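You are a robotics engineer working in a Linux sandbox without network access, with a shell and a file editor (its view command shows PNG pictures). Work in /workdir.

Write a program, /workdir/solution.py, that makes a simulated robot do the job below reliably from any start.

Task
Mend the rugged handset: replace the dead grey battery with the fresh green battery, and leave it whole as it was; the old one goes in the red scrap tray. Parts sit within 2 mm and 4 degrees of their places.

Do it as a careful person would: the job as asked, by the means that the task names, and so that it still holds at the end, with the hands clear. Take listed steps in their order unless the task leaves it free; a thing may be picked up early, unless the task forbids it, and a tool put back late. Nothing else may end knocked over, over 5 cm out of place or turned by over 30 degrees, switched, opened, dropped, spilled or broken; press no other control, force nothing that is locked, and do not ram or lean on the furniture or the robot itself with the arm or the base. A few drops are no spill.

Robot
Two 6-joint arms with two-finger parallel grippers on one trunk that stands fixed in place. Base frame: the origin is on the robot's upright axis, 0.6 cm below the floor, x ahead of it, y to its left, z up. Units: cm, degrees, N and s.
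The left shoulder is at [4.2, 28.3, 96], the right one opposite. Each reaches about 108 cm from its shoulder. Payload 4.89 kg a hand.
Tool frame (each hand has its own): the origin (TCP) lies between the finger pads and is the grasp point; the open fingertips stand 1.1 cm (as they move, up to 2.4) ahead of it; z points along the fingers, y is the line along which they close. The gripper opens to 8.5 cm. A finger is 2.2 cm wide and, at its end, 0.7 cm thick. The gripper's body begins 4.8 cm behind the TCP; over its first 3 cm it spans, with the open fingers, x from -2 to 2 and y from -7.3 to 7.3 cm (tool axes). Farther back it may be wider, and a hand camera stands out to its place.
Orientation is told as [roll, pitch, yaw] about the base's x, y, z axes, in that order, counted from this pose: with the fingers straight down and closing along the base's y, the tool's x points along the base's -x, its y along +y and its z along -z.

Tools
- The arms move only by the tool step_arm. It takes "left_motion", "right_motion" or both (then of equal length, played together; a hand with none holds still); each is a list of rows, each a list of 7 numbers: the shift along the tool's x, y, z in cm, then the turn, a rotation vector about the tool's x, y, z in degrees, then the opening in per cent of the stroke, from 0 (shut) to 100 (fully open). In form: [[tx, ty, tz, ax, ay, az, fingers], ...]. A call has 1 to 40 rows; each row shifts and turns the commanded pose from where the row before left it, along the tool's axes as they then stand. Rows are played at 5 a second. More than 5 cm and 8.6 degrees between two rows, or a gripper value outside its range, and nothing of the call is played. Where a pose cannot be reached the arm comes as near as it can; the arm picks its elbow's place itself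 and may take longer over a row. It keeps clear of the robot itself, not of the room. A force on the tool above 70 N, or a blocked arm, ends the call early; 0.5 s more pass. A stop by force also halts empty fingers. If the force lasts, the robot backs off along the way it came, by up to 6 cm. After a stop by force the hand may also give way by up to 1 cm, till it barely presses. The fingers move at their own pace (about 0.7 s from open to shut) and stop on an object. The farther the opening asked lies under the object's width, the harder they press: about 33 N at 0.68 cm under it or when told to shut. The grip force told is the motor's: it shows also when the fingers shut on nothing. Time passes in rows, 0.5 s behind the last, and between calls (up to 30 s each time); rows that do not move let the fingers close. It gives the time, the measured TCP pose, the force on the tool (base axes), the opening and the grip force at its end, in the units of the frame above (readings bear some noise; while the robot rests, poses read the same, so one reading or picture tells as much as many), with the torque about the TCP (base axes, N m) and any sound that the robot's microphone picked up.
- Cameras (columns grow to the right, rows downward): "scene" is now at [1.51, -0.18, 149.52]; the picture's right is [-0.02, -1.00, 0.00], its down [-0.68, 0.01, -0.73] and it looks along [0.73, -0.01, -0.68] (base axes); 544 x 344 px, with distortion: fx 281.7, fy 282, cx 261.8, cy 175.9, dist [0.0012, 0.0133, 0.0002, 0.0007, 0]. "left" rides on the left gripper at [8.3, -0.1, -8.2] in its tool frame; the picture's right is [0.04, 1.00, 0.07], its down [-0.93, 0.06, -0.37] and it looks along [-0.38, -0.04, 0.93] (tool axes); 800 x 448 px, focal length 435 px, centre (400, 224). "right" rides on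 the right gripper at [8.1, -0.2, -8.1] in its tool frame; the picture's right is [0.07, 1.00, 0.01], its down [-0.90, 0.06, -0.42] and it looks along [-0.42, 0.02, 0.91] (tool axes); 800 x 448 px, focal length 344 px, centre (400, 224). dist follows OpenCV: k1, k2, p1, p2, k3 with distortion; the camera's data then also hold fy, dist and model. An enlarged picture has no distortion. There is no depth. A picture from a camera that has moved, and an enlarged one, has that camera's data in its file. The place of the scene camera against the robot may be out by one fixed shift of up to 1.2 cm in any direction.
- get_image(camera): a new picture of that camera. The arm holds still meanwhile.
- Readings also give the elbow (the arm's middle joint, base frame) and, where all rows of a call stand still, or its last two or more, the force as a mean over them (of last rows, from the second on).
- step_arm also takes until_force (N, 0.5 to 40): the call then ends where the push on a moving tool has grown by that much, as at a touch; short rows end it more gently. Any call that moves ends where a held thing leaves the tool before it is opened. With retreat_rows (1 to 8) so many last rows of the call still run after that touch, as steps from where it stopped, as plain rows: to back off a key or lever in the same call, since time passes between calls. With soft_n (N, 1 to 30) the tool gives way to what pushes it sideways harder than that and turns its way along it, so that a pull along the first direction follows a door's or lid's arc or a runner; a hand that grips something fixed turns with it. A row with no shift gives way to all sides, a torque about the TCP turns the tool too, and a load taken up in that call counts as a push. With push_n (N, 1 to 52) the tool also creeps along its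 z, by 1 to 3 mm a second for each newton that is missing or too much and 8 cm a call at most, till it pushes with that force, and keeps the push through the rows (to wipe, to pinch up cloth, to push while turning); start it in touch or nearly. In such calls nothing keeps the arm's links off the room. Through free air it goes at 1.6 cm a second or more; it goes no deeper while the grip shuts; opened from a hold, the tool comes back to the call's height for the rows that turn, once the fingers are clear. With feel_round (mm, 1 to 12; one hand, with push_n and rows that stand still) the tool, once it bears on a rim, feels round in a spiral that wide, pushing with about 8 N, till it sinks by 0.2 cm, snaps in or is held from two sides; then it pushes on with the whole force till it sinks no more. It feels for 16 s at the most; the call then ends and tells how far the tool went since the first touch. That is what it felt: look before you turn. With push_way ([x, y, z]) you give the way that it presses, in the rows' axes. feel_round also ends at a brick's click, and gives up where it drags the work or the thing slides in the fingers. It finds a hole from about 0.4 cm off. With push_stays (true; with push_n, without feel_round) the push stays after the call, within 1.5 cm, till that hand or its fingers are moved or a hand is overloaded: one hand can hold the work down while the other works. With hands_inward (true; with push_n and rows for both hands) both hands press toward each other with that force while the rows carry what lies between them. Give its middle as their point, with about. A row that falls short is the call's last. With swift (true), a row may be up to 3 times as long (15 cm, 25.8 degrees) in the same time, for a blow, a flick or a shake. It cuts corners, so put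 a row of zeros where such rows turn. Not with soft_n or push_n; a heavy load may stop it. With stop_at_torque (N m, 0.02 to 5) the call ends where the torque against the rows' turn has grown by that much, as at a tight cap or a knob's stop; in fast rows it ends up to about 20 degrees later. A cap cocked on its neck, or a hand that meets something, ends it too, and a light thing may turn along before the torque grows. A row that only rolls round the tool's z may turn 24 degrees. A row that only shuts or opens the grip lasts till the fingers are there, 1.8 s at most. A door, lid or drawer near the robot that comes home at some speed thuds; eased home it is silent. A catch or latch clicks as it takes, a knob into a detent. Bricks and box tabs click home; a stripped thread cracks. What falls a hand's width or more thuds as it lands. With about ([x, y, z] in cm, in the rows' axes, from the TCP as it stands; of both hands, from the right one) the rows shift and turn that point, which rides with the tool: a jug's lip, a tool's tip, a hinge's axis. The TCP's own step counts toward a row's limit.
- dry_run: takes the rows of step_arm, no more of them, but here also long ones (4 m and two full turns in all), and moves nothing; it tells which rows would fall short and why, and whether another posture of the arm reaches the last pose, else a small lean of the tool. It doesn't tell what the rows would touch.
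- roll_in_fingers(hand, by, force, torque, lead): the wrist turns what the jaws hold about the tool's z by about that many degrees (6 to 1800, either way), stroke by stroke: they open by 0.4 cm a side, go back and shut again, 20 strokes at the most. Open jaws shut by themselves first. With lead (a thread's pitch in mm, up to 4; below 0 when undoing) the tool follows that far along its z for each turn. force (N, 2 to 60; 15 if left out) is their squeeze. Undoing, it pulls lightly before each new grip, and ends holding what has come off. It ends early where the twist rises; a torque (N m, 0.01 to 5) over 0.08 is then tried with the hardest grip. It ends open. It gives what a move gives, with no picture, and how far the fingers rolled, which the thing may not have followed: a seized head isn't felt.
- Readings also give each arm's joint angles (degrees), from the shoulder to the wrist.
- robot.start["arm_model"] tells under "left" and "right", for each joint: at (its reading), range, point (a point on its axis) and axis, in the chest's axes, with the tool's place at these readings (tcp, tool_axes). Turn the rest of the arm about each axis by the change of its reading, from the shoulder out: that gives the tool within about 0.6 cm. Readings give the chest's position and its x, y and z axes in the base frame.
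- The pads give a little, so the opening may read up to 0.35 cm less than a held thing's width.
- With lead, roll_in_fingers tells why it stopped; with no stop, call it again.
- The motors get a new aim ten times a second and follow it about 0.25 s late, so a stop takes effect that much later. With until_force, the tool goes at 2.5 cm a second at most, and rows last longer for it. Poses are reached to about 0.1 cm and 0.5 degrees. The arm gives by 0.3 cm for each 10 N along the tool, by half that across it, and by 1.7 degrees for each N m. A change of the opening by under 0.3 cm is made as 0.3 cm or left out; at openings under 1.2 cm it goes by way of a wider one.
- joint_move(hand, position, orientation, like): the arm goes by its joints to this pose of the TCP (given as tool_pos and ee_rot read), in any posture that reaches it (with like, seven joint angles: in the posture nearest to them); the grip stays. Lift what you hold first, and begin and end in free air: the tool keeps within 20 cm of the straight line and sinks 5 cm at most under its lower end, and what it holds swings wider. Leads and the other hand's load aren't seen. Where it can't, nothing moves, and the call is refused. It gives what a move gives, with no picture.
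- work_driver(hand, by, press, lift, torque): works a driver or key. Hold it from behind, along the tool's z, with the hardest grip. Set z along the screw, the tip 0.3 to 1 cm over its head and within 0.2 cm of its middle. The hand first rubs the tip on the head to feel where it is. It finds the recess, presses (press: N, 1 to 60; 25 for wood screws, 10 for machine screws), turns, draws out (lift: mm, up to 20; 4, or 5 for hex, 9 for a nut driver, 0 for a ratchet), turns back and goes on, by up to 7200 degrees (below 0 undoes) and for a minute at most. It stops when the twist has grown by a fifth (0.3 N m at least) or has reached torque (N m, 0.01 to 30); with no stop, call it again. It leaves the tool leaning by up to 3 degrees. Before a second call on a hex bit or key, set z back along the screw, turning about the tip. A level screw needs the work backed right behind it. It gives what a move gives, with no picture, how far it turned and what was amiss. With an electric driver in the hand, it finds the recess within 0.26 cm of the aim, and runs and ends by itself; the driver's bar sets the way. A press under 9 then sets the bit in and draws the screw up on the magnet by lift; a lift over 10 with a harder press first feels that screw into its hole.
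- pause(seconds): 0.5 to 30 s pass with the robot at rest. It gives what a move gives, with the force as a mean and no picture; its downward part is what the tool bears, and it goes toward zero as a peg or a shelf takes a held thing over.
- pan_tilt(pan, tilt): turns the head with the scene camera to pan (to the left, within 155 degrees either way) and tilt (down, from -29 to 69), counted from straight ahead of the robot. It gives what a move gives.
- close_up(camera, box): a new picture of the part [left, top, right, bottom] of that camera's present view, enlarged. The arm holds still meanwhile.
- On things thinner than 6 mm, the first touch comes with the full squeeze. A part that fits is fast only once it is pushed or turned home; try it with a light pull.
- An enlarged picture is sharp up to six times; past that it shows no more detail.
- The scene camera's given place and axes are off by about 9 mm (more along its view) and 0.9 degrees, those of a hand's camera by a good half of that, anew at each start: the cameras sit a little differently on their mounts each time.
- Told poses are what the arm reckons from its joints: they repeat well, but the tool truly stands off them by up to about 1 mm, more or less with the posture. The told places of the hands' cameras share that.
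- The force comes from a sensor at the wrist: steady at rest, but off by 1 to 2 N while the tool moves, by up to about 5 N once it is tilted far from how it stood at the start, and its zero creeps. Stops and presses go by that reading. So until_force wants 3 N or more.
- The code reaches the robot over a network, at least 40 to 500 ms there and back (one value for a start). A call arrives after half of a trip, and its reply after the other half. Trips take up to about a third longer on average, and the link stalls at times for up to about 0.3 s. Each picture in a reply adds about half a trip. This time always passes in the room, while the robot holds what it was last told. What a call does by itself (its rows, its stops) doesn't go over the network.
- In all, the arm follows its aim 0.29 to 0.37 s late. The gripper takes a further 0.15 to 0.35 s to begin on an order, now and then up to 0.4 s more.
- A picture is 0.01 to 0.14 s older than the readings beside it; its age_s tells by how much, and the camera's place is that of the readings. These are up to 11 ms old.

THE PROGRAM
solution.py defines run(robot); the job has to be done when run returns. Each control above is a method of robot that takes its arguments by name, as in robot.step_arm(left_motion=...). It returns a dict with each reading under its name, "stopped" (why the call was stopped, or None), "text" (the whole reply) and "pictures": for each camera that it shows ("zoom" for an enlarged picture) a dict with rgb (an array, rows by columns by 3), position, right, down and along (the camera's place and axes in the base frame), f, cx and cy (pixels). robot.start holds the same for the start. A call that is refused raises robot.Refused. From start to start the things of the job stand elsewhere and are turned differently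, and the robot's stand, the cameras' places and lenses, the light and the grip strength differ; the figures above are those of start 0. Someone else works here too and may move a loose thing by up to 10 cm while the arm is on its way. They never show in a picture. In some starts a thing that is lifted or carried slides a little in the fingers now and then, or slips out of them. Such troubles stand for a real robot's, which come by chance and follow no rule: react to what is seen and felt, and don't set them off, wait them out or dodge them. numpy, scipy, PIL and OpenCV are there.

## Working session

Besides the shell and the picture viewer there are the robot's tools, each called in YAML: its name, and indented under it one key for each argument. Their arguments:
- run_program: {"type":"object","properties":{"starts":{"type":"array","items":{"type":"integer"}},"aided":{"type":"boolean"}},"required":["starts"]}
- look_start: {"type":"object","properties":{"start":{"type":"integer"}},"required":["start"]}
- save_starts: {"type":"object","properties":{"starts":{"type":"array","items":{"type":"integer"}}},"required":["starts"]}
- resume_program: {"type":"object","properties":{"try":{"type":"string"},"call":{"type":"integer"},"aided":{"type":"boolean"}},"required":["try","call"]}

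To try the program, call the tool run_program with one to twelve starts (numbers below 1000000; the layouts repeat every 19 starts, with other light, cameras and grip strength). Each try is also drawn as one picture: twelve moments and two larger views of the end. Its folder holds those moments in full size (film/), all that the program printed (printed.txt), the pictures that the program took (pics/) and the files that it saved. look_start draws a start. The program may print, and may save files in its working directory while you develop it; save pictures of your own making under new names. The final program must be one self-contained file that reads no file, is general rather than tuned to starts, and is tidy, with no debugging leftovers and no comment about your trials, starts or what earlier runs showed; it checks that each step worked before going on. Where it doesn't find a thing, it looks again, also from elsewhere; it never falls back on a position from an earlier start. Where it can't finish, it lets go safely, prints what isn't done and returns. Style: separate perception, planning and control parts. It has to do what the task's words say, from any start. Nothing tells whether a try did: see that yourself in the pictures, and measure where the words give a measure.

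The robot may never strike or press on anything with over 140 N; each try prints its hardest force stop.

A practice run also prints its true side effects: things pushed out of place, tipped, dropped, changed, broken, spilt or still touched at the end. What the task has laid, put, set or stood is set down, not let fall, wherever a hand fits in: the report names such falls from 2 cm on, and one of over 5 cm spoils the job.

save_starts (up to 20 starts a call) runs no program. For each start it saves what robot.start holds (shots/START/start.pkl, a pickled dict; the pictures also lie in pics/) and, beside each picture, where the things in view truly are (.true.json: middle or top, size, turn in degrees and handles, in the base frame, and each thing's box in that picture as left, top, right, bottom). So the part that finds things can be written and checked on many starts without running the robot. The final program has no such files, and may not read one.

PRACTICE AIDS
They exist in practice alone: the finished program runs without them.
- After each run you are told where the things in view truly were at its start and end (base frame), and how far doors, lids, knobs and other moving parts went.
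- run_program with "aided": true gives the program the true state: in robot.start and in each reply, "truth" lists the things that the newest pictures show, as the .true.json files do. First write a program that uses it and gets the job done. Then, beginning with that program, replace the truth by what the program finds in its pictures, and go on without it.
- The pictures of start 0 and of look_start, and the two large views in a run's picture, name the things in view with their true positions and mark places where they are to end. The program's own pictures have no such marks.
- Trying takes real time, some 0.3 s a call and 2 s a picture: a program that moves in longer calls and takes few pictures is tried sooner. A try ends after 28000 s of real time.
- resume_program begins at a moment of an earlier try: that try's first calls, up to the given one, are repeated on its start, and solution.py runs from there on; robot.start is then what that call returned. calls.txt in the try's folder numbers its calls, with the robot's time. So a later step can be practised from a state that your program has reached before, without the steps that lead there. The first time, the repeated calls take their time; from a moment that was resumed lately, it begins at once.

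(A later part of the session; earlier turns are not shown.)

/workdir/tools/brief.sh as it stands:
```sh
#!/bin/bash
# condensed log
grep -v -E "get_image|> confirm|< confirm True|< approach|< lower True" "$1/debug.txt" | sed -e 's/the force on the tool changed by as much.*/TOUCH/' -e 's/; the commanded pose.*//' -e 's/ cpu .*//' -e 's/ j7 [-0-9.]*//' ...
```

run_program:
  starts: [300,301,302,303,304,305,306,307,308,309,310,311]

```text
start 300: the program ran to its end; ended at 230 s after 118 calls; force stops 0; side effects: none; picture: runs/024_start300/film.png
truly, at the start (base frame, cm): fresh green battery middle [52.5, 6.0, 73.7], turned 70.0 degrees; yellow battery cover middle [45.0, -11.6, 77.3], turned -95.0 degrees; cell tray top [40.2, -29.3, 73.6], turned -101.0 degrees; leaflet middle [68.7, -17.1, 86.8], turned -90.0 degrees; red scrap tray middle [40.2, -29.3, 74.5], turned -101.0 degrees; blue plug middle [57.0, 24.4, 73.9], turned -142.0 degrees; blue lead middle [46.8, 26.0, 73.4]; blue plug middle [58.6, 31.0, 73.9], turned -64.0 degrees; white plug middle [49.4, 34.4, 73.7], turned -116.0 degrees
truly, at the end (base frame, cm): fresh green battery middle [45.2, -10.3, 77.2], turned -95.0 degrees; yellow battery cover middle [45.0, -11.6, 77.3], turned -95.0 degrees; dead grey battery middle [40.2, -29.4, 74.1], turned -101.0 degrees; cell tray top [40.2, -29.3, 73.6], turned -101.0 degrees
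Done: the handset is whole with the fresh battery, and the dead one is in the tray.
calls 118 time 230.1

start 301: the program ran to its end; ended at 221 s after 117 calls; force stops 0; side effects: none; picture: runs/024_start301/film.png
truly, at the start (base frame, cm): fresh green battery middle [48.8, 39.2, 73.5], turned -55.0 degrees; yellow battery cover middle [51.2, 19.3, 76.7], turned -79.0 degrees; cell tray top [54.4, -1.4, 73.4], turned -68.0 degrees; blue plug middle [52.1, 54.1, 73.7], turned -77.0 degrees; blue plug middle [55.2, 56.5, 73.7], turned -104.0 degrees; blue lead middle [41.6, 55.3, 73.2]; white plug middle [43.7, 63.7, 73.5], turned -107.0 degrees; white plug middle [48.1, 75.2, 73.5], turned -87.0 degrees; red scrap tray middle [54.4, -1.4, 74.3], turned -68.0 degrees; white lead middle [35.5, 70.1, 73.2]; leaflet middle [74.0, 24.9, 87.1], turned -94.0 degrees
truly, at the end (base frame, cm): fresh green battery middle [50.9, 20.3, 76.5], turned -79.0 degrees; yellow battery cover middle [51.2, 19.3, 76.7], turned -79.0 degrees; dead grey battery middle [54.4, -1.3, 73.9], turned -68.0 degrees; cell tray top [54.4, -1.4, 73.4], turned -68.0 degrees
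Done: the handset is whole with the fresh battery, and the dead one is in the tray.
calls 117 time 221.0

start 302: the program ran to its end; ended at 232 s after 136 calls; force stops 0; side effects: none; picture: runs/024_start302/film.png
truly, at the start (base frame, cm): fresh green battery middle [71.6, 19.7, 75.0], turned -171.0 degrees; yellow battery cover middle [57.3, -4.1, 78.6], turned -129.0 degrees; cell tray top [42.4, -17.8, 74.9], turned -117.0 degrees; leaflet middle [81.8, -14.0, 87.4], turned -130.0 degrees; red scrap tray middle [42.4, -17.8, 75.7], turned -117.0 degrees; blue lead middle [75.4, 28.3, 74.7]; blue plug middle [83.5, 25.4, 75.1], turned -152.0 degrees; blue plug middle [84.9, 16.2, 75.1], turned -137.0 degrees
truly, at the end (base frame, cm): fresh green battery middle [58.1, -3.1, 78.5], turned -129.0 degrees; yellow battery cover middle [57.3, -4.1, 78.6], turned -129.0 degrees; dead grey battery middle [42.4, -17.9, 75.4], turned -117.0 degrees; cell tray top [42.4, -17.8, 74.9], turned -117.0 degrees
Setback: stopped in row 9 (left hand): the held thing left the tool; the commanded pose is now the measured one
Done: the handset is whole with the fresh battery, and the dead one is in the tray.
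calls 136 time 231.6

start 303: the program ran to its end; ended at 246 s after 131 calls; force stops 0; side effects: none; picture: runs/024_start303/film.png
truly, at the start (base frame, cm): fresh green battery middle [59.0, 7.8, 74.5], turned 83.0 degrees; yellow battery cover middle [73.2, 9.8, 78.0], turned -93.0 degrees; cell tray top [70.4, -8.7, 74.4], turned -91.0 degrees; blue lead middle [66.5, 44.9, 74.2]; red scrap tray middle [70.4, -8.7, 75.2], turned -91.0 degrees; blue plug middle [79.1, 45.0, 74.6], turned -63.0 degrees; blue plug middle [75.5, 51.7, 74.6], turned -35.0 degrees; white lead middle [71.3, 59.5, 74.2]
truly, at the end (base frame, cm): fresh green battery middle [73.3, 11.0, 77.9], turned -93.0 degrees; yellow battery cover middle [73.2, 9.8, 78.0], turned -93.0 degrees; dead grey battery middle [70.4, -8.7, 74.9], turned -91.0 degrees; cell tray top [70.4, -8.7, 74.4], turned -91.0 degrees
Done: the handset is whole with the fresh battery, and the dead one is in the tray.
calls 131 time 246.1

start 304: the program ran to its end; ended at 229 s after 124 calls; force stops 0; side effects: none; picture: runs/024_start304/film.png
truly, at the start (base frame, cm): fresh green battery middle [71.6, 4.0, 75.0], turned 88.0 degrees; yellow battery cover middle [84.3, 9.4, 78.1], turned -76.0 degrees; cell tray top [86.3, -7.8, 75.0], turned -82.0 degrees; blue lead middle [68.1, 40.2, 74.8]; blue plug middle [76.4, 46.3, 75.3], turned -87.0 degrees; red scrap tray middle [86.3, -7.8, 75.9], turned -82.0 degrees
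truly, at the end (base frame, cm): fresh green battery middle [84.0, 10.5, 78.0], turned -76.0 degrees; yellow battery cover middle [84.3, 9.4, 78.1], turned -76.0 degrees; dead grey battery middle [86.4, -7.9, 75.4], turned -83.0 degrees; cell tray top [86.3, -7.8, 75.0], turned -82.0 degrees
Done: the handset is whole with the fresh battery, and the dead one is in the tray.
calls 124 time 228.4

start 305: the program ran to its end; ended at 190 s after 119 calls; force stops 0; side effects: none; picture: runs/024_start305/film.png
truly, at the start (base frame, cm): fresh green battery middle [40.3, 14.3, 74.5], turned -176.0 degrees; yellow battery cover middle [56.1, 9.5, 77.8], turned -77.0 degrees; cell tray top [59.7, -8.2, 74.4], turned -88.0 degrees; red scrap tray middle [59.7, -8.2, 75.3], turned -88.0 degrees; leaflet middle [75.8, 21.1, 87.0], turned -81.0 degrees; blue plug middle [54.4, 45.8, 74.7], turned -81.0 degrees; blue plug middle [54.0, 47.5, 74.7], turned -60.0 degrees; blue lead middle [42.5, 47.4, 74.2]
truly, at the end (base frame, cm): fresh green battery middle [55.9, 10.6, 77.7], turned -78.0 degrees; yellow battery cover middle [56.1, 9.5, 77.8], turned -77.0 degrees; dead grey battery middle [59.7, -8.2, 74.9], turned -89.0 degrees; cell tray top [59.7, -8.2, 74.4], turned -88.0 degrees
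Done: the handset is whole with the fresh battery, and the dead one is in the tray.
calls 119 time 190.1

start 306: the program ran to its end; ended at 186 s after 121 calls; force stops 0; side effects: none; picture: runs/024_start306/film.png
truly, at the start (base frame, cm): fresh green battery middle [44.9, 18.3, 75.0], turned -116.0 degrees; yellow battery cover middle [41.9, -4.0, 78.5], turned -90.0 degrees; cell tray top [38.4, -24.4, 74.9], turned -84.0 degrees; leaflet middle [66.6, -6.3, 87.1], turned -83.0 degrees; blue plug middle [49.3, 40.8, 75.1], turned -51.0 degrees; blue plug middle [43.0, 31.3, 75.1], turned -110.0 degrees; red scrap tray middle [38.4, -24.4, 75.8], turned -84.0 degrees; white plug middle [42.3, 44.0, 75.0], turned -158.0 degrees; white plug middle [48.2, 51.1, 75.0], turned -93.0 degrees; blue lead middle [35.1, 34.9, 74.7]
truly, at the end (base frame, cm): fresh green battery middle [41.8, -2.7, 78.3], turned -90.0 degrees; yellow battery cover middle [41.9, -4.0, 78.5], turned -90.0 degrees; dead grey battery middle [38.4, -24.4, 75.4], turned -84.0 degrees; cell tray top [38.4, -24.4, 74.9], turned -84.0 degrees
Done: the handset is whole with the fresh battery, and the dead one is in the tray.
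calls 121 time 186.2

start 307: the program ran to its end; ended at 227 s after 120 calls; force stops 0; side effects: none; picture: runs/024_start307/film.png
truly, at the start (base frame, cm): fresh green battery middle [89.5, 9.2, 74.2], turned 26.0 degrees; yellow battery cover middle [73.1, -0.2, 77.7], turned -148.0 degrees; cell tray top [56.0, -9.5, 74.1], turned -162.0 degrees; leaflet middle [88.0, -24.5, 87.2], turned -151.0 degrees; red scrap tray middle [56.0, -9.5, 75.0], turned -162.0 degrees
truly, at the end (base frame, cm): fresh green battery middle [74.1, 0.4, 77.6], turned -148.0 degrees; yellow battery cover middle [73.1, -0.2, 77.7], turned -148.0 degrees; dead grey battery middle [56.1, -9.3, 74.6], turned -162.0 degrees; cell tray top [56.0, -9.5, 74.1], turned -162.0 degrees
Done: the handset is whole with the fresh battery, and the dead one is in the tray.
calls 120 time 226.5

start 308: the program ran to its end; ended at 307 s after 154 calls; force stops 0; side effects: none; picture: runs/024_start308/film.png
truly, at the start (base frame, cm): fresh green battery middle [51.6, -1.1, 75.1], turned 29.0 degrees; yellow battery cover middle [42.4, 5.1, 78.4], turned -89.0 degrees; cell tray top [40.4, -16.4, 75.0], turned -94.0 degrees; red scrap tray middle [40.4, -16.4, 75.9], turned -94.0 degrees; leaflet middle [70.6, 10.6, 88.5], turned -95.0 degrees; blue plug middle [52.5, 37.4, 75.3], turned -122.0 degrees; blue lead middle [37.4, 39.3, 74.9]; blue plug middle [43.7, 44.7, 75.3], turned -88.0 degrees; white plug middle [48.3, 52.4, 75.2], turned -89.0 degrees
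truly, at the end (base frame, cm): fresh green battery middle [42.4, 6.3, 78.3], turned -89.0 degrees; yellow battery cover middle [42.4, 5.1, 78.4], turned -89.0 degrees; dead grey battery middle [40.5, -16.4, 75.5], turned -94.0 degrees; cell tray top [40.4, -16.4, 75.0], turned -94.0 degrees
Setback: stopped in row 8 (left hand): the held thing left the tool; the commanded pose is now the measured one
Setback: stopped in row 9 (left hand): the held thing left the tool; the commanded pose is now the measured one
Done: the handset is whole with the fresh battery, and the dead one is in the tray.
calls 154 time 307.2

start 309: the program ran to its end; ended at 228 s after 133 calls; force stops 0; side effects: none; picture: runs/024_start309/film.png
truly, at the start (base frame, cm): fresh green battery middle [63.5, 18.7, 74.8], turned 125.0 degrees; yellow battery cover middle [64.8, 1.8, 78.3], turned -104.0 degrees; cell tray top [56.5, -17.8, 74.7], turned -93.0 degrees; blue plug middle [75.5, 36.0, 74.9], turned -98.0 degrees; red scrap tray middle [56.5, -17.8, 75.5], turned -93.0 degrees; blue lead middle [70.6, 43.5, 74.6]; white lead middle [69.9, 51.0, 74.5]; white plug middle [80.0, 44.8, 74.8], turned -80.0 degrees; blue plug middle [84.8, 39.4, 74.9], turned -83.0 degrees; white plug middle [78.1, 50.0, 74.8], turned -156.0 degrees; leaflet middle [89.6, 0.2, 87.9], turned -99.0 degrees
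truly, at the end (base frame, cm): fresh green battery middle [65.1, 3.0, 78.2], turned -104.0 degrees; yellow battery cover middle [64.8, 1.8, 78.3], turned -104.0 degrees; dead grey battery middle [56.5, -17.9, 75.2], turned -94.0 degrees; cell tray top [56.5, -17.8, 74.7], turned -93.0 degrees
Done: the handset is whole with the fresh battery, and the dead one is in the tray.
calls 133 time 227.4

start 310: the program ran to its end; ended at 229 s after 132 calls; force stops 0; side effects: none; picture: runs/024_start310/film.png
truly, at the start (base frame, cm): fresh green battery middle [67.9, 17.8, 73.6], turned 15.0 degrees; yellow battery cover middle [64.2, 1.5, 77.0], turned -84.0 degrees; cell tray top [66.1, -17.3, 73.5], turned -70.0 degrees; red scrap tray middle [66.1, -17.3, 74.4], turned -70.0 degrees; blue plug middle [64.2, 37.7, 73.8], turned -148.0 degrees; blue plug middle [68.7, 40.5, 73.8], turned -101.0 degrees; leaflet middle [86.5, 9.1, 85.5], turned -75.0 degrees; blue lead middle [55.9, 40.3, 73.5]; white plug middle [63.1, 47.0, 73.6], turned -99.0 degrees; white lead middle [51.5, 45.2, 73.4]; white plug middle [57.9, 53.4, 73.6], turned -57.0 degrees
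truly, at the end (base frame, cm): fresh green battery middle [64.1, 2.7, 76.9], turned -84.0 degrees; yellow battery cover middle [64.2, 1.5, 77.0], turned -84.0 degrees; dead grey battery middle [66.1, -17.3, 74.0], turned -71.0 degrees; cell tray top [66.1, -17.3, 73.5], turned -70.0 degrees
Done: the handset is whole with the fresh battery, and the dead one is in the tray.
calls 132 time 229.3

start 311: the program ran to its end; ended at 204 s after 127 calls; force stops 0; side effects: none; picture: runs/024_start311/film.png
truly, at the start (base frame, cm): fresh green battery middle [36.0, -17.3, 75.2], turned 87.0 degrees; yellow battery cover middle [44.5, -7.2, 78.5], turned -89.0 degrees; cell tray top [40.8, -26.6, 75.1], turned -79.0 degrees; leaflet middle [68.5, -4.3, 87.5], turned -77.0 degrees; blue plug middle [54.2, 26.9, 75.4], turned -123.0 degrees; blue plug middle [54.5, 31.5, 75.4], turned -106.0 degrees; red scrap tray middle [40.8, -26.6, 76.0], turned -79.0 degrees; blue lead middle [42.5, 31.9, 74.9]
truly, at the end (base frame, cm): fresh green battery middle [44.5, -5.9, 78.4], turned -89.0 degrees; yellow battery cover middle [44.5, -7.2, 78.5], turned -88.0 degrees; dead grey battery middle [40.7, -26.6, 75.6], turned -79.0 degrees; cell tray top [40.8, -26.6, 75.1], turned -79.0 degrees
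Done: the handset is whole with the fresh battery, and the dead one is in the tray.
calls 127 time 203.5
```

```bash
cd /workdir; python3 tools/stats.py 024
```

```text
300 c91 cH90 cS92 d95 dH95 f92 fH92 F -1 17 5
301 c86 cH90 cS88 d88 dH86 f87 fH85 F -1 14 4
302 c93 cH88 cS93 d98 dH90 f96 fH89 fW73 F -1 16 4 slip:fresh search:fresh
303 c94 cH86 cS88 cW94 d98 dH95 f97 fH88 F -1 19 6 none:c:0.44 search:cover moved:cover
304 c89 cH87 cS89 d87 dH91 f77 fH87 F -1 20 5 HOLD cover [ 0.05 0.02 -0.64] [-0.15 -0.03 -0.02] SLID moved:fresh HOLD fresh battery [ 0.03 0.03 -0.35] [-0.01 0.94 -0.21] SLID
305 c87 cH89 cS87 d79 dH87 f78 fH91 F -1 20 5
306 c93 cH88 cS92 d98 dH92 f91 fH82 F -1 13 4 moved:fresh
307 c95 cH90 cS95 d99 dH93 f95 fH89 F -1 22 7
308 c92 cH90 cS93 d97 dH92 dW84 f87 fH88 fW71 F -1 18 4 slip:dead search:dead slip:fresh search:fresh
309 c84 cH82 cS82 cW91 d78 dH85 f79 fH87 F -1 26 5 none:c:0.36 search:cover moved:cover
310 c96 cH89 cS90 cW96 d95 dH91 f96 fH91 F -1 22 7 none:c:0.13 search:cover moved:cover
311 c91 cH88 cS90 d95 dH85 f97 fH81 F -1 21 5 HOLD dead battery [-0.07 -0.02 -0.28] [0.1 0.35 0.4 ] SLID HOLD fresh battery [-0.05 -0.05 -0.39] [-0.03 0.01 0.61] SLID ride:cover
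```

View /workdir/runs/024_start308/film.png

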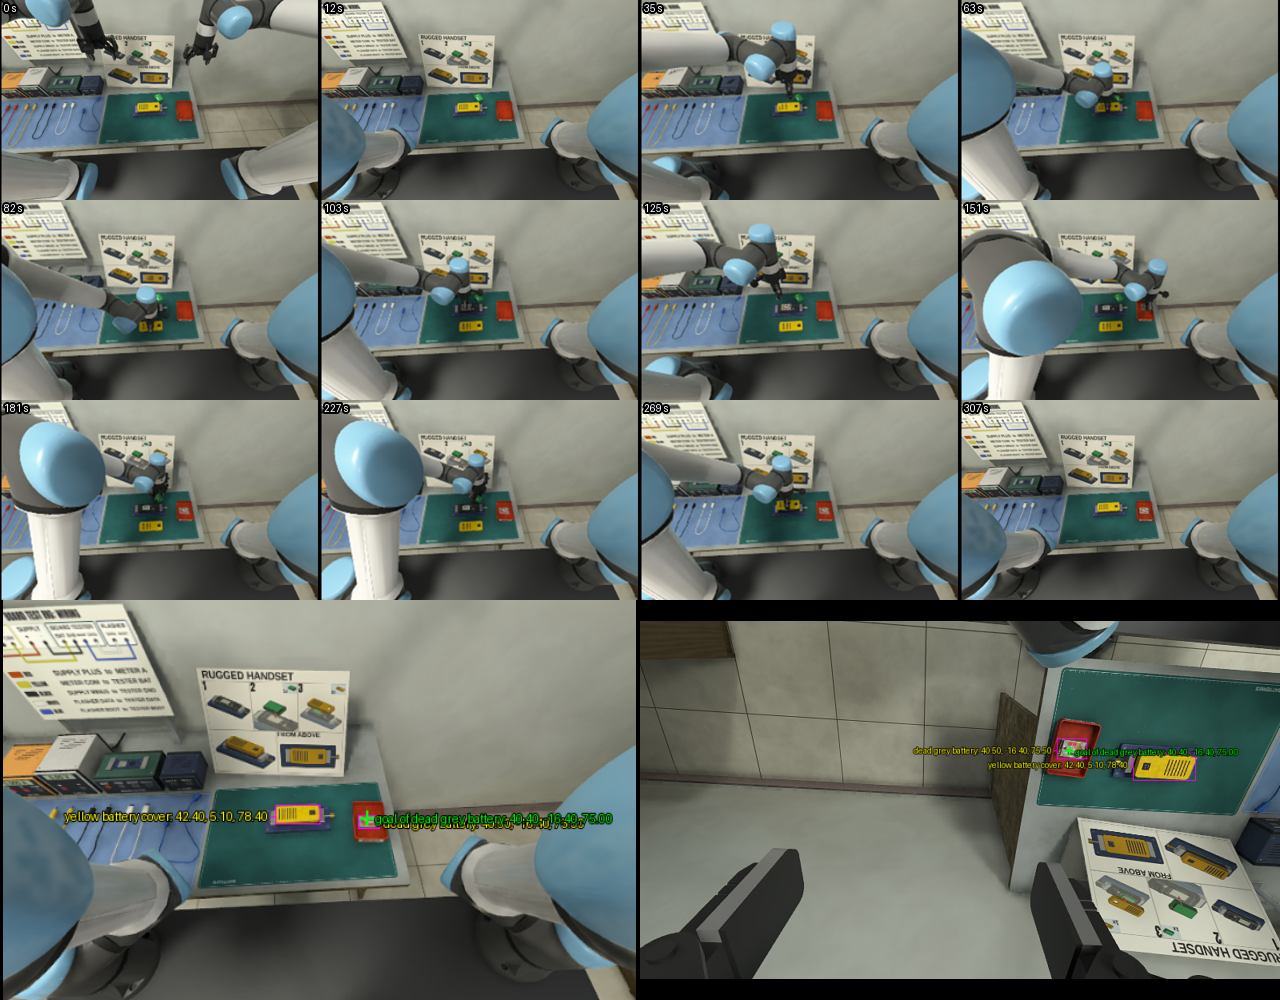

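```bash
cd /workdir && for r in 303 309 310; do echo == $r; tools/brief.sh runs/024_start$r | grep -E "fit None|search|plan_spot" -A0; tools/brief.sh runs/024_start$r | grep -B4 -A7 "fit None" ; done; echo == 311; tools/brief.sh runs/024_start311 | grep -B14 -A22 "lower False"
```

```text
== 303
  < plan_spot <[61.31 21.49 74.62] h-93.0 t0.0>
--
  fit None support 0.44 of 4
> search cover
   #86 164.1 l 9  [61.56, 22.98, 84.62] [-0.1, 0.2, 87.2] F [0.7, -0.8, 0.2] w 6.96
  fit <[61.4  21.48 74.59] h-92.8 t0.4> support 0.96 of 1
  < choose_grasp Grasp(<[0.   0.   1.36] h0.0 t180.0> w5.96 3)
   #88 166.7 l 6  [61.41, 21.52, 78.41] [0.0, 0.1, 87.2] F [0.4, -1.0, 0.1] w 6.96
  fit None support 0.44 of 4
> search cover
   #90 169.2 l 2  [61.41, 21.52, 78.42] [0.0, 0.1, 87.2] F [0.4, -0.9, 0.3] w 8.51
   #91 172.0 l 9  [59.92, 18.12, 93.96] [0.0, -0.2, 67.0] F [0.2, 0.0, 0.2] w 8.51
   #93 175.9 l 12  [57.82, 21.7, 93.92] [-0.2, -0.1, -3.1] F [-0.1, -0.8, -0.4] w 8.51
   #95 179.8 l 12  [60.34, 24.89, 93.98] [-0.2, 0.1, -73.0] F [-0.1, -1.2, 0.3] w 8.51
  fit <[63.67 28.75 74.59] h-93.3 t0.2> support 0.94 of 1
  < confirm False
== 309
  < plan_spot <[52.76  5.38 74.91] h-104.2 t0.0>
--
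  fit None support 0.36 of 4
> search cover
   #86 150.4 l 8  [53.13, 6.91, 85.0] [0.0, -0.2, 75.7] F [-0.3, 0.3, 0.4] w 6.95
  fit <[52.74  5.37 74.92] h-104.3 t0.5> support 0.86 of 1
  < choose_grasp Grasp(<[0.   0.   1.36] h0.0 t180.0> w5.96 3)
   #88 152.8 l 6  [52.74, 5.32, 78.82] [0.1, 0.2, 75.7] F [-0.2, 0.0, 0.2] w 6.95
  fit None support 0.36 of 4
> search cover
   #90 155.2 l 2  [52.75, 5.33, 78.84] [0.1, 0.3, 75.7] F [-0.3, 0.2, 0.4] w 8.51
   #91 157.9 l 9  [50.63, 2.36, 94.27] [0.0, -0.3, 55.9] F [-0.2, 0.2, 0.3] w 8.51
   #93 161.5 l 12  [49.3, 6.29, 94.23] [-0.4, -0.2, -14.3] F [-0.3, -0.6, 0.2] w 8.51
   #95 165.2 l 12  [52.38, 8.91, 94.27] [-0.2, 0.1, -84.1] F [-0.5, -0.4, 0.3] w 8.51
  fit <[48.52 -1.41 74.94] h-104.2 t0.1> support 0.91 of 1
  < confirm False
== 310
  < plan_spot <[53.19  0.82 73.74] h-84.1 t0.0>
--
  fit None support 0.13 of 4
> search cover
   #86 154.6 l 7  [53.1, 2.21, 84.17] [-0.3, 0.1, 95.7] F [0.1, 0.0, -0.2] w 6.64
  fit <[53.19  0.78 73.69] h-84.1 t0.3> support 0.96 of 1
  < choose_grasp Grasp(<[0.   0.   1.46] h0.0 t180.0> w5.66 3)
   #88 156.8 l 6  [53.16, 0.84, 77.6] [0.3, 0.1, 96.1] F [-0.3, -0.1, -0.1] w 6.64
  fit None support 0.13 of 4
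> search cover
   #90 159.2 l 2  [53.16, 0.85, 77.6] [0.3, 0.1, 96.1] F [-0.2, 0.2, 0.4] w 8.53
   #91 161.9 l 9  [52.34, -2.78, 93.15] [0.1, 0.0, 75.9] F [-0.2, -0.1, -0.7] w 8.53
   #93 165.4 l 12  [49.58, 0.37, 93.14] [-0.1, 0.0, 5.9] F [-0.2, -0.3, -0.3] w 8.53
   #95 169.0 l 12  [51.62, 4.03, 93.15] [0.2, 0.1, -64.2] F [-0.5, -0.1, 0.1] w 8.53
  fit <[50.54 10.4  73.71] h-85.8 t0.4> support 0.96 of 1
  < confirm False
== 311
  fit <[44.49 -7.15 81.03] h-87.8 t0.7> support 0.88 of 1
  HOLD cover [ 0.03 -0.06 -0.05] [0.14 0.3  0.16] 
> lower <[44.55 -7.17 78.53] h-88.1 t0.0> 0.280
  fit <[44.48 -7.15 81.04] h-87.8 t0.8> support 0.88 of 1
  HOLD cover [-0.   -0.01  0.01] [ 0.03 -0.01 -0.01] 
   #97 162.2 l 3 feel [44.66, -7.18, 81.46] [0.4, 0.5, 92.0] F [-0.3, 0.1, -0.3] w 5.64
  fit <[44.57 -7.19 79.9 ] h-87.9 t0.3> support 0.89 of 1
  HOLD cover [-0.04 -0.02 -0.03] [ 0.05 -0.   -0.02] 
   #99 164.0 l 4 feel [44.62, -7.16, 80.81] [0.4, 0.5, 92.0] F [0.5, 0.1, 0.0] w 5.64
  fit <[44.56 -7.18 79.27] h-87.9 t0.3> support 0.89 of 1
  HOLD cover [0.01 0.04 0.01] [-0.    0.03  0.01] 
   #101 166.2 l 15 feel [44.58, -7.16, 80.38] [0.0, 0.2, 91.6] F [-0.2, 0.1, -0.2] w 5.64 stopped in row 7 (left hand): TOUCH
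  fit <[44.55 -7.18 78.84] h-88.3 t0.3> support 0.89 of 1
  HOLD cover [0.01 0.02 0.  ] [ 0.03 -0.02 -0.04] 
  < lower False
   #103 167.7 l 2  [44.58, -7.15, 81.94] [0.0, 0.2, 91.6] F [0.3, 0.3, -0.5] w 5.64
> lower <[44.55 -7.17 78.53] h-88.1 t0.0> 0.280
  fit <[44.54 -7.18 80.43] h-88.3 t0.2> support 0.89 of 1
  HOLD cover [ 0.   -0.02  0.02] [-0.02 -0.03  0.01] 
   #105 168.9 l 1 feel [44.66, -7.16, 81.42] [0.0, 0.2, 91.6] F [0.0, -0.2, -0.6] w 5.64
  fit <[44.66 -7.15 79.89] h-88.3 t0.3> support 0.89 of 1
  HOLD cover [-0.03  0.05 -0.01] [0.02 0.02 0.01] 
   #107 170.7 l 4 feel [44.47, -7.12, 80.76] [0.5, 0.1, 92.1] F [0.3, 0.4, -0.1] w 5.64
  fit <[44.42 -7.15 79.26] h-87.8 t0.3> support 0.89 of 1
  HOLD cover [ 0.04 -0.04  0.02] [-0. -0.  0.] 
   #109 173.8 l 15 feel [44.58, -7.12, 80.15] [0.4, 0.5, 92.1] F [-0.4, -0.4, 1.1] w 5.64 stopped in row 11 (left hand): TOUCH
  fit <[44.54 -7.13 78.61] h-87.8 t0.3> support 0.89 of 1
  HOLD cover [-0.03  0.   -0.03] [-0.01  0.    0.01] 
> let_go
   #111 175.6 l 2  [44.59, -7.12, 80.15] [0.4, 0.5, 92.1] F [-0.1, -0.3, 0.1] w 6.6
   #112 177.5 l 6  [44.56, -5.57, 88.08] [0.4, 0.5, 92.1] F [0.1, 0.1, -0.3] w 6.6
  fit <[44.59 -7.14 78.6 ] h-87.7 t0.3> support 0.93 of 1
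> press_home cover <[44.55 -7.17 78.53] h-88.1 t0.0>
> touch_top cover <[44.55 -7.17 78.53] h-88.1 t0.0> 0.800
   #114 179.7 l 2  [44.57, -5.58, 88.07] [0.4, 0.5, 92.1] F [0.1, -0.1, -0.1] w 0.0
   #115 181.1 l 3  [44.56, -7.19, 82.35] [0.0, 0.1, 91.7] F [0.0, 0.5, 0.0] w 0.0
   #116 183.9 l 15 feel [44.53, -7.2, 81.66] [-0.1, 0.1, 91.7] F [-0.3, -0.1, 0.9] w 0.0 stopped in row 11 (left hand): TOUCH
```

run_program:
  starts: [312,313,314,315,316,317,318,319,320,321,322,323]

```text
start 312: the program ran to its end; ended at 187 s after 120 calls; force stops 0; side effects: none; picture: runs/025_start312/film.png
truly, at the start (base frame, cm): fresh green battery middle [33.1, 14.3, 75.3], turned -74.0 degrees; yellow battery cover middle [49.3, 7.4, 78.6], turned -80.0 degrees; cell tray top [49.9, -14.4, 75.2], turned -91.0 degrees; red scrap tray middle [49.9, -14.4, 76.1], turned -91.0 degrees; leaflet middle [71.0, 7.5, 87.2], turned -97.0 degrees; blue lead middle [40.4, 41.9, 75.0]; blue plug middle [54.1, 44.2, 75.5], turned -51.0 degrees; blue plug middle [46.6, 48.6, 75.5], turned -133.0 degrees; white lead middle [34.6, 52.9, 75.0]; white plug middle [45.3, 57.6, 75.3], turned -85.0 degrees
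truly, at the end (base frame, cm): fresh green battery middle [49.2, 8.6, 78.4], turned -80.0 degrees; yellow battery cover middle [49.3, 7.4, 78.6], turned -80.0 degrees; dead grey battery middle [49.9, -14.4, 75.7], turned -91.0 degrees; cell tray top [49.9, -14.4, 75.2], turned -91.0 degrees
Done: the handset is whole with the fresh battery, and the dead one is in the tray.
calls 120 time 187.0

start 313: the program ran to its end; ended at 229 s after 139 calls; force stops 0; side effects: none; picture: runs/025_start313/film.png
truly, at the start (base frame, cm): fresh green battery middle [46.0, 15.9, 75.4], turned 161.0 degrees; yellow battery cover middle [56.2, -10.3, 78.7], turned -97.0 degrees; cell tray top [53.6, -29.3, 75.3], turned -78.0 degrees; blue plug middle [66.7, 24.5, 75.6], turned -97.0 degrees; blue plug middle [66.1, 26.0, 75.6], turned -98.0 degrees; blue lead middle [54.5, 23.5, 75.2]; white lead middle [61.9, 34.1, 75.2]; white plug middle [72.5, 34.7, 75.5], turned -64.0 degrees; leaflet middle [76.8, -7.9, 88.1], turned -90.0 degrees; white plug middle [70.7, 40.7, 75.5], turned -30.0 degrees; red scrap tray middle [53.6, -29.3, 76.2], turned -78.0 degrees
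truly, at the end (base frame, cm): fresh green battery middle [56.3, -9.1, 78.5], turned -96.0 degrees; yellow battery cover middle [56.2, -10.3, 78.7], turned -97.0 degrees; dead grey battery middle [53.5, -29.2, 75.8], turned -168.0 degrees; cell tray top [53.6, -29.3, 75.3], turned -78.0 degrees
Setback: stopped in row 7 (right hand): the held thing left the tool; the commanded pose is now the measured one
Done: the handset is whole with the fresh battery, and the dead one is in the tray.
calls 139 time 228.7

start 314: the program ran to its end; ended at 215 s after 137 calls; force stops 0; side effects: none; picture: runs/025_start314/film.png
truly, at the start (base frame, cm): fresh green battery middle [53.5, 26.1, 74.4], turned -59.0 degrees; yellow battery cover middle [58.3, -4.3, 77.6], turned -86.0 degrees; cell tray top [58.5, -25.3, 74.3], turned -71.0 degrees; red scrap tray middle [58.5, -25.3, 75.2], turned -71.0 degrees; leaflet middle [79.4, 3.1, 88.3], turned -84.0 degrees; blue plug middle [59.8, 28.2, 74.6], turned -116.0 degrees; blue lead middle [48.8, 33.6, 74.2]; blue plug middle [61.7, 36.6, 74.6], turned -86.0 degrees; white plug middle [61.6, 38.8, 74.5], turned -100.0 degrees; white lead middle [49.6, 40.1, 74.2]
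truly, at the end (base frame, cm): fresh green battery middle [58.3, -3.2, 77.5], turned -86.0 degrees; yellow battery cover middle [58.3, -4.3, 77.6], turned -86.0 degrees; dead grey battery middle [58.4, -25.2, 74.8], turned -72.0 degrees; cell tray top [58.5, -25.3, 74.3], turned -71.0 degrees
Setback: stopped in row 7 (right hand): the held thing left the tool; the commanded pose is now the measured one
Done: the handset is whole with the fresh battery, and the dead one is in the tray.
calls 137 time 214.9

start 315: the program ran to its end; ended at 185 s after 118 calls; force stops 0; side effects: none; picture: runs/025_start315/film.png
truly, at the start (base frame, cm): fresh green battery middle [76.3, 6.2, 75.4], turned 94.0 degrees; yellow battery cover middle [62.2, 6.0, 78.9], turned -131.0 degrees; cell tray top [49.6, -6.2, 75.3], turned -137.0 degrees; red scrap tray middle [49.6, -6.2, 76.2], turned -137.0 degrees; blue lead middle [77.2, 37.4, 75.1]; blue plug middle [85.4, 28.4, 75.6], turned -95.0 degrees; leaflet middle [88.1, -8.4, 89.0], turned -129.0 degrees; blue plug middle [87.5, 35.0, 75.6], turned 178.0 degrees
truly, at the end (base frame, cm): fresh green battery middle [63.1, 7.0, 78.8], turned -131.0 degrees; yellow battery cover middle [62.2, 6.0, 78.9], turned -131.0 degrees; dead grey battery middle [49.5, -6.3, 75.8], turned -137.0 degrees; cell tray top [49.6, -6.2, 75.3], turned -137.0 degrees
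Done: the handset is whole with the fresh battery, and the dead one is in the tray.
calls 118 time 184.8

start 316: the program ran to its end; ended at 220 s after 138 calls; force stops 0; side effects: none; picture: runs/025_start316/film.png
truly, at the start (base frame, cm): fresh green battery middle [51.1, 16.2, 74.8], turned -17.0 degrees; yellow battery cover middle [65.2, 3.4, 78.1], turned -75.0 degrees; cell tray top [66.4, -17.8, 74.7], turned -81.0 degrees; blue plug middle [58.9, 34.8, 75.0], turned -30.0 degrees; leaflet middle [86.9, 16.0, 87.2], turned -84.0 degrees; blue plug middle [60.9, 41.9, 75.0], turned -88.0 degrees; red scrap tray middle [66.4, -17.8, 75.6], turned -81.0 degrees; blue lead middle [49.6, 33.6, 74.5]; white plug middle [61.8, 50.8, 74.8], turned -31.0 degrees; white lead middle [49.9, 47.8, 74.5]; white plug middle [55.6, 55.2, 74.8], turned -86.0 degrees
truly, at the end (base frame, cm): fresh green battery middle [64.9, 4.5, 78.0], turned -75.0 degrees; yellow battery cover middle [65.2, 3.4, 78.1], turned -75.0 degrees; dead grey battery middle [66.4, -17.8, 75.2], turned -82.0 degrees; cell tray top [66.4, -17.8, 74.7], turned -81.0 degrees
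Setback: stopped in row 5 (right hand): the held thing left the tool; the commanded pose is now the measured one
Done: the handset is whole with the fresh battery, and the dead one is in the tray.
calls 138 time 219.9

start 317: the program ran to its end; ended at 246 s after 136 calls; force stops 0; side effects: none; picture: runs/025_start317/film.png
truly, at the start (base frame, cm): fresh green battery middle [64.5, -11.4, 74.2], turned 63.0 degrees; yellow battery cover middle [57.5, -3.9, 77.5], turned -100.0 degrees; cell tray top [50.7, -23.4, 74.1], turned -110.0 degrees; red scrap tray middle [50.7, -23.4, 74.9], turned -110.0 degrees; blue lead middle [61.8, 29.7, 73.9]; blue plug middle [70.9, 28.5, 74.3], turned -42.0 degrees; blue plug middle [75.5, 35.4, 74.3], turned -80.0 degrees
truly, at the end (base frame, cm): fresh green battery middle [57.7, -2.8, 77.4], turned -100.0 degrees; yellow battery cover middle [57.5, -3.9, 77.5], turned -99.0 degrees; dead grey battery middle [50.7, -23.3, 74.5], turned -110.0 degrees; cell tray top [50.7, -23.4, 74.1], turned -110.0 degrees
Setback: stopped in row 9 (right hand): the held thing left the tool; the commanded pose is now the measured one
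Done: the handset is whole with the fresh battery, and the dead one is in the tray.
calls 136 time 245.9

start 318: the program ran to its end; ended at 183 s after 124 calls; force stops 0; side effects: none; picture: runs/025_start318/film.png
truly, at the start (base frame, cm): fresh green battery middle [67.8, 11.6, 74.8], turned -93.0 degrees; yellow battery cover middle [61.7, -1.4, 78.2], turned -146.0 degrees; cell tray top [45.9, -11.1, 74.7], turned -139.0 degrees; leaflet middle [78.3, -23.1, 88.6], turned -150.0 degrees; red scrap tray middle [45.9, -11.1, 75.6], turned -139.0 degrees; blue lead middle [92.6, 27.9, 74.6]; blue plug middle [91.5, 12.7, 75.0], turned -175.0 degrees; blue plug middle [99.3, 21.4, 75.0], turned 155.0 degrees
truly, at the end (base frame, cm): fresh green battery middle [62.8, -0.7, 78.0], turned -146.0 degrees; yellow battery cover middle [61.7, -1.4, 78.2], turned -146.0 degrees; dead grey battery middle [45.9, -11.1, 75.2], turned -138.0 degrees; cell tray top [45.9, -11.1, 74.7], turned -139.0 degrees
Done: the handset is whole with the fresh battery, and the dead one is in the tray.
calls 124 time 182.7

start 319: the program ran to its end; ended at 271 s after 148 calls; force stops 0; side effects: none; picture: runs/025_start319/film.png
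truly, at the start (base frame, cm): fresh green battery middle [52.5, 6.0, 73.7], turned 70.0 degrees; yellow battery cover middle [45.0, -11.6, 77.3], turned -95.0 degrees; cell tray top [40.2, -29.3, 73.6], turned -101.0 degrees; leaflet middle [68.7, -17.1, 86.8], turned -90.0 degrees; blue plug middle [57.0, 24.4, 73.9], turned -142.0 degrees; red scrap tray middle [40.2, -29.3, 74.5], turned -101.0 degrees; blue lead middle [46.8, 26.0, 73.4]; blue plug middle [58.6, 31.0, 73.9], turned -64.0 degrees
truly, at the end (base frame, cm): fresh green battery middle [45.1, -10.3, 77.1], turned -95.0 degrees; yellow battery cover middle [45.0, -11.6, 77.3], turned -95.0 degrees; dead grey battery middle [40.1, -29.3, 74.1], turned -101.0 degrees; cell tray top [40.2, -29.3, 73.6], turned -101.0 degrees
Setback: stopped in row 8 (left hand): the held thing left the tool; the commanded pose is now the measured one
Done: the handset is whole with the fresh battery, and the dead one is in the tray.
calls 148 time 271.2

start 320: the program ran to its end; ended at 182 s after 120 calls; force stops 0; side effects: none; picture: runs/025_start320/film.png
truly, at the start (base frame, cm): fresh green battery middle [48.8, 39.2, 73.5], turned -55.0 degrees; yellow battery cover middle [51.2, 19.2, 76.7], turned -79.0 degrees; cell tray top [54.4, -1.4, 73.4], turned -68.0 degrees; red scrap tray middle [54.4, -1.4, 74.3], turned -68.0 degrees; blue plug middle [52.2, 54.1, 73.7], turned -77.0 degrees; blue lead middle [41.6, 55.3, 73.2]; blue plug middle [55.2, 56.5, 73.7], turned -104.0 degrees; leaflet middle [74.0, 24.9, 87.1], turned -94.0 degrees; white plug middle [43.8, 63.7, 73.5], turned -107.0 degrees
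truly, at the end (base frame, cm): fresh green battery middle [50.9, 20.3, 76.6], turned -79.0 degrees; yellow battery cover middle [51.2, 19.2, 76.7], turned -79.0 degrees; dead grey battery middle [54.4, -1.5, 73.9], turned -69.0 degrees; cell tray top [54.4, -1.4, 73.4], turned -68.0 degrees
Done: the handset is whole with the fresh battery, and the dead one is in the tray.
calls 120 time 181.6

start 321: the program ran to its end; ended at 191 s after 118 calls; force stops 0; side effects: none; picture: runs/025_start321/film.png
truly, at the start (base frame, cm): fresh green battery middle [71.6, 19.6, 75.0], turned -171.0 degrees; yellow battery cover middle [57.3, -4.1, 78.6], turned -129.0 degrees; cell tray top [42.4, -17.8, 74.9], turned -117.0 degrees; blue lead middle [75.4, 28.3, 74.7]; blue plug middle [83.5, 25.4, 75.1], turned -152.0 degrees; white lead middle [86.4, 36.9, 74.7]; leaflet middle [81.8, -14.1, 87.4], turned -130.0 degrees; blue plug middle [84.9, 16.1, 75.1], turned -137.0 degrees; white plug middle [93.0, 31.5, 75.0], turned -84.0 degrees; red scrap tray middle [42.4, -17.8, 75.7], turned -117.0 degrees; white plug middle [97.6, 32.4, 75.0], turned -136.0 degrees
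truly, at the end (base frame, cm): fresh green battery middle [58.1, -3.0, 78.5], turned -129.0 degrees; yellow battery cover middle [57.3, -4.1, 78.6], turned -129.0 degrees; dead grey battery middle [42.4, -17.7, 75.4], turned -118.0 degrees; cell tray top [42.4, -17.8, 74.9], turned -117.0 degrees
Done: the handset is whole with the fresh battery, and the dead one is in the tray.
calls 118 time 191.4

start 322: the program ran to its end; ended at 258 s after 160 calls; force stops 0; side effects: none; picture: runs/025_start322/film.png
truly, at the start (base frame, cm): fresh green battery middle [59.0, 7.8, 74.5], turned 83.0 degrees; yellow battery cover middle [73.2, 9.8, 78.0], turned -93.0 degrees; cell tray top [70.4, -8.7, 74.4], turned -91.0 degrees; red scrap tray middle [70.4, -8.7, 75.2], turned -91.0 degrees; blue lead middle [66.5, 44.9, 74.2]; blue plug middle [79.1, 45.0, 74.6], turned -63.0 degrees; blue plug middle [75.5, 51.7, 74.6], turned -35.0 degrees; white plug middle [82.1, 56.5, 74.5], turned -93.0 degrees; leaflet middle [96.1, 5.4, 87.8], turned -112.0 degrees; white lead middle [71.3, 59.5, 74.2]; white plug middle [82.3, 61.3, 74.5], turned -93.0 degrees
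truly, at the end (base frame, cm): fresh green battery middle [73.3, 11.1, 77.9], turned -93.0 degrees; yellow battery cover middle [73.2, 9.8, 78.0], turned -93.0 degrees; dead grey battery middle [70.4, -8.8, 74.9], turned -91.0 degrees; cell tray top [70.4, -8.7, 74.4], turned -91.0 degrees
Setback: stopped in row 10 (left hand): the held thing left the tool; the commanded pose is now the measured one
Done: the handset is whole with the fresh battery, and the dead one is in the tray.
calls 160 time 258.1

start 323: the program ran to its end; ended at 187 s after 121 calls; force stops 0; side effects: none; picture: runs/025_start323/film.png
truly, at the start (base frame, cm): fresh green battery middle [71.6, 4.0, 75.0], turned 88.0 degrees; yellow battery cover middle [84.3, 9.4, 78.1], turned -76.0 degrees; cell tray top [86.3, -7.8, 75.0], turned -82.0 degrees; blue lead middle [68.1, 40.2, 74.8]
truly, at the end (base frame, cm): fresh green battery middle [84.1, 10.4, 78.0], turned -76.0 degrees; yellow battery cover middle [84.3, 9.4, 78.1], turned -76.0 degrees; dead grey battery middle [86.3, -7.8, 75.4], turned -83.0 degrees; cell tray top [86.3, -7.8, 75.0], turned -82.0 degrees
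Done: the handset is whole with the fresh battery, and the dead one is in the tray.
calls 121 time 187.1
```

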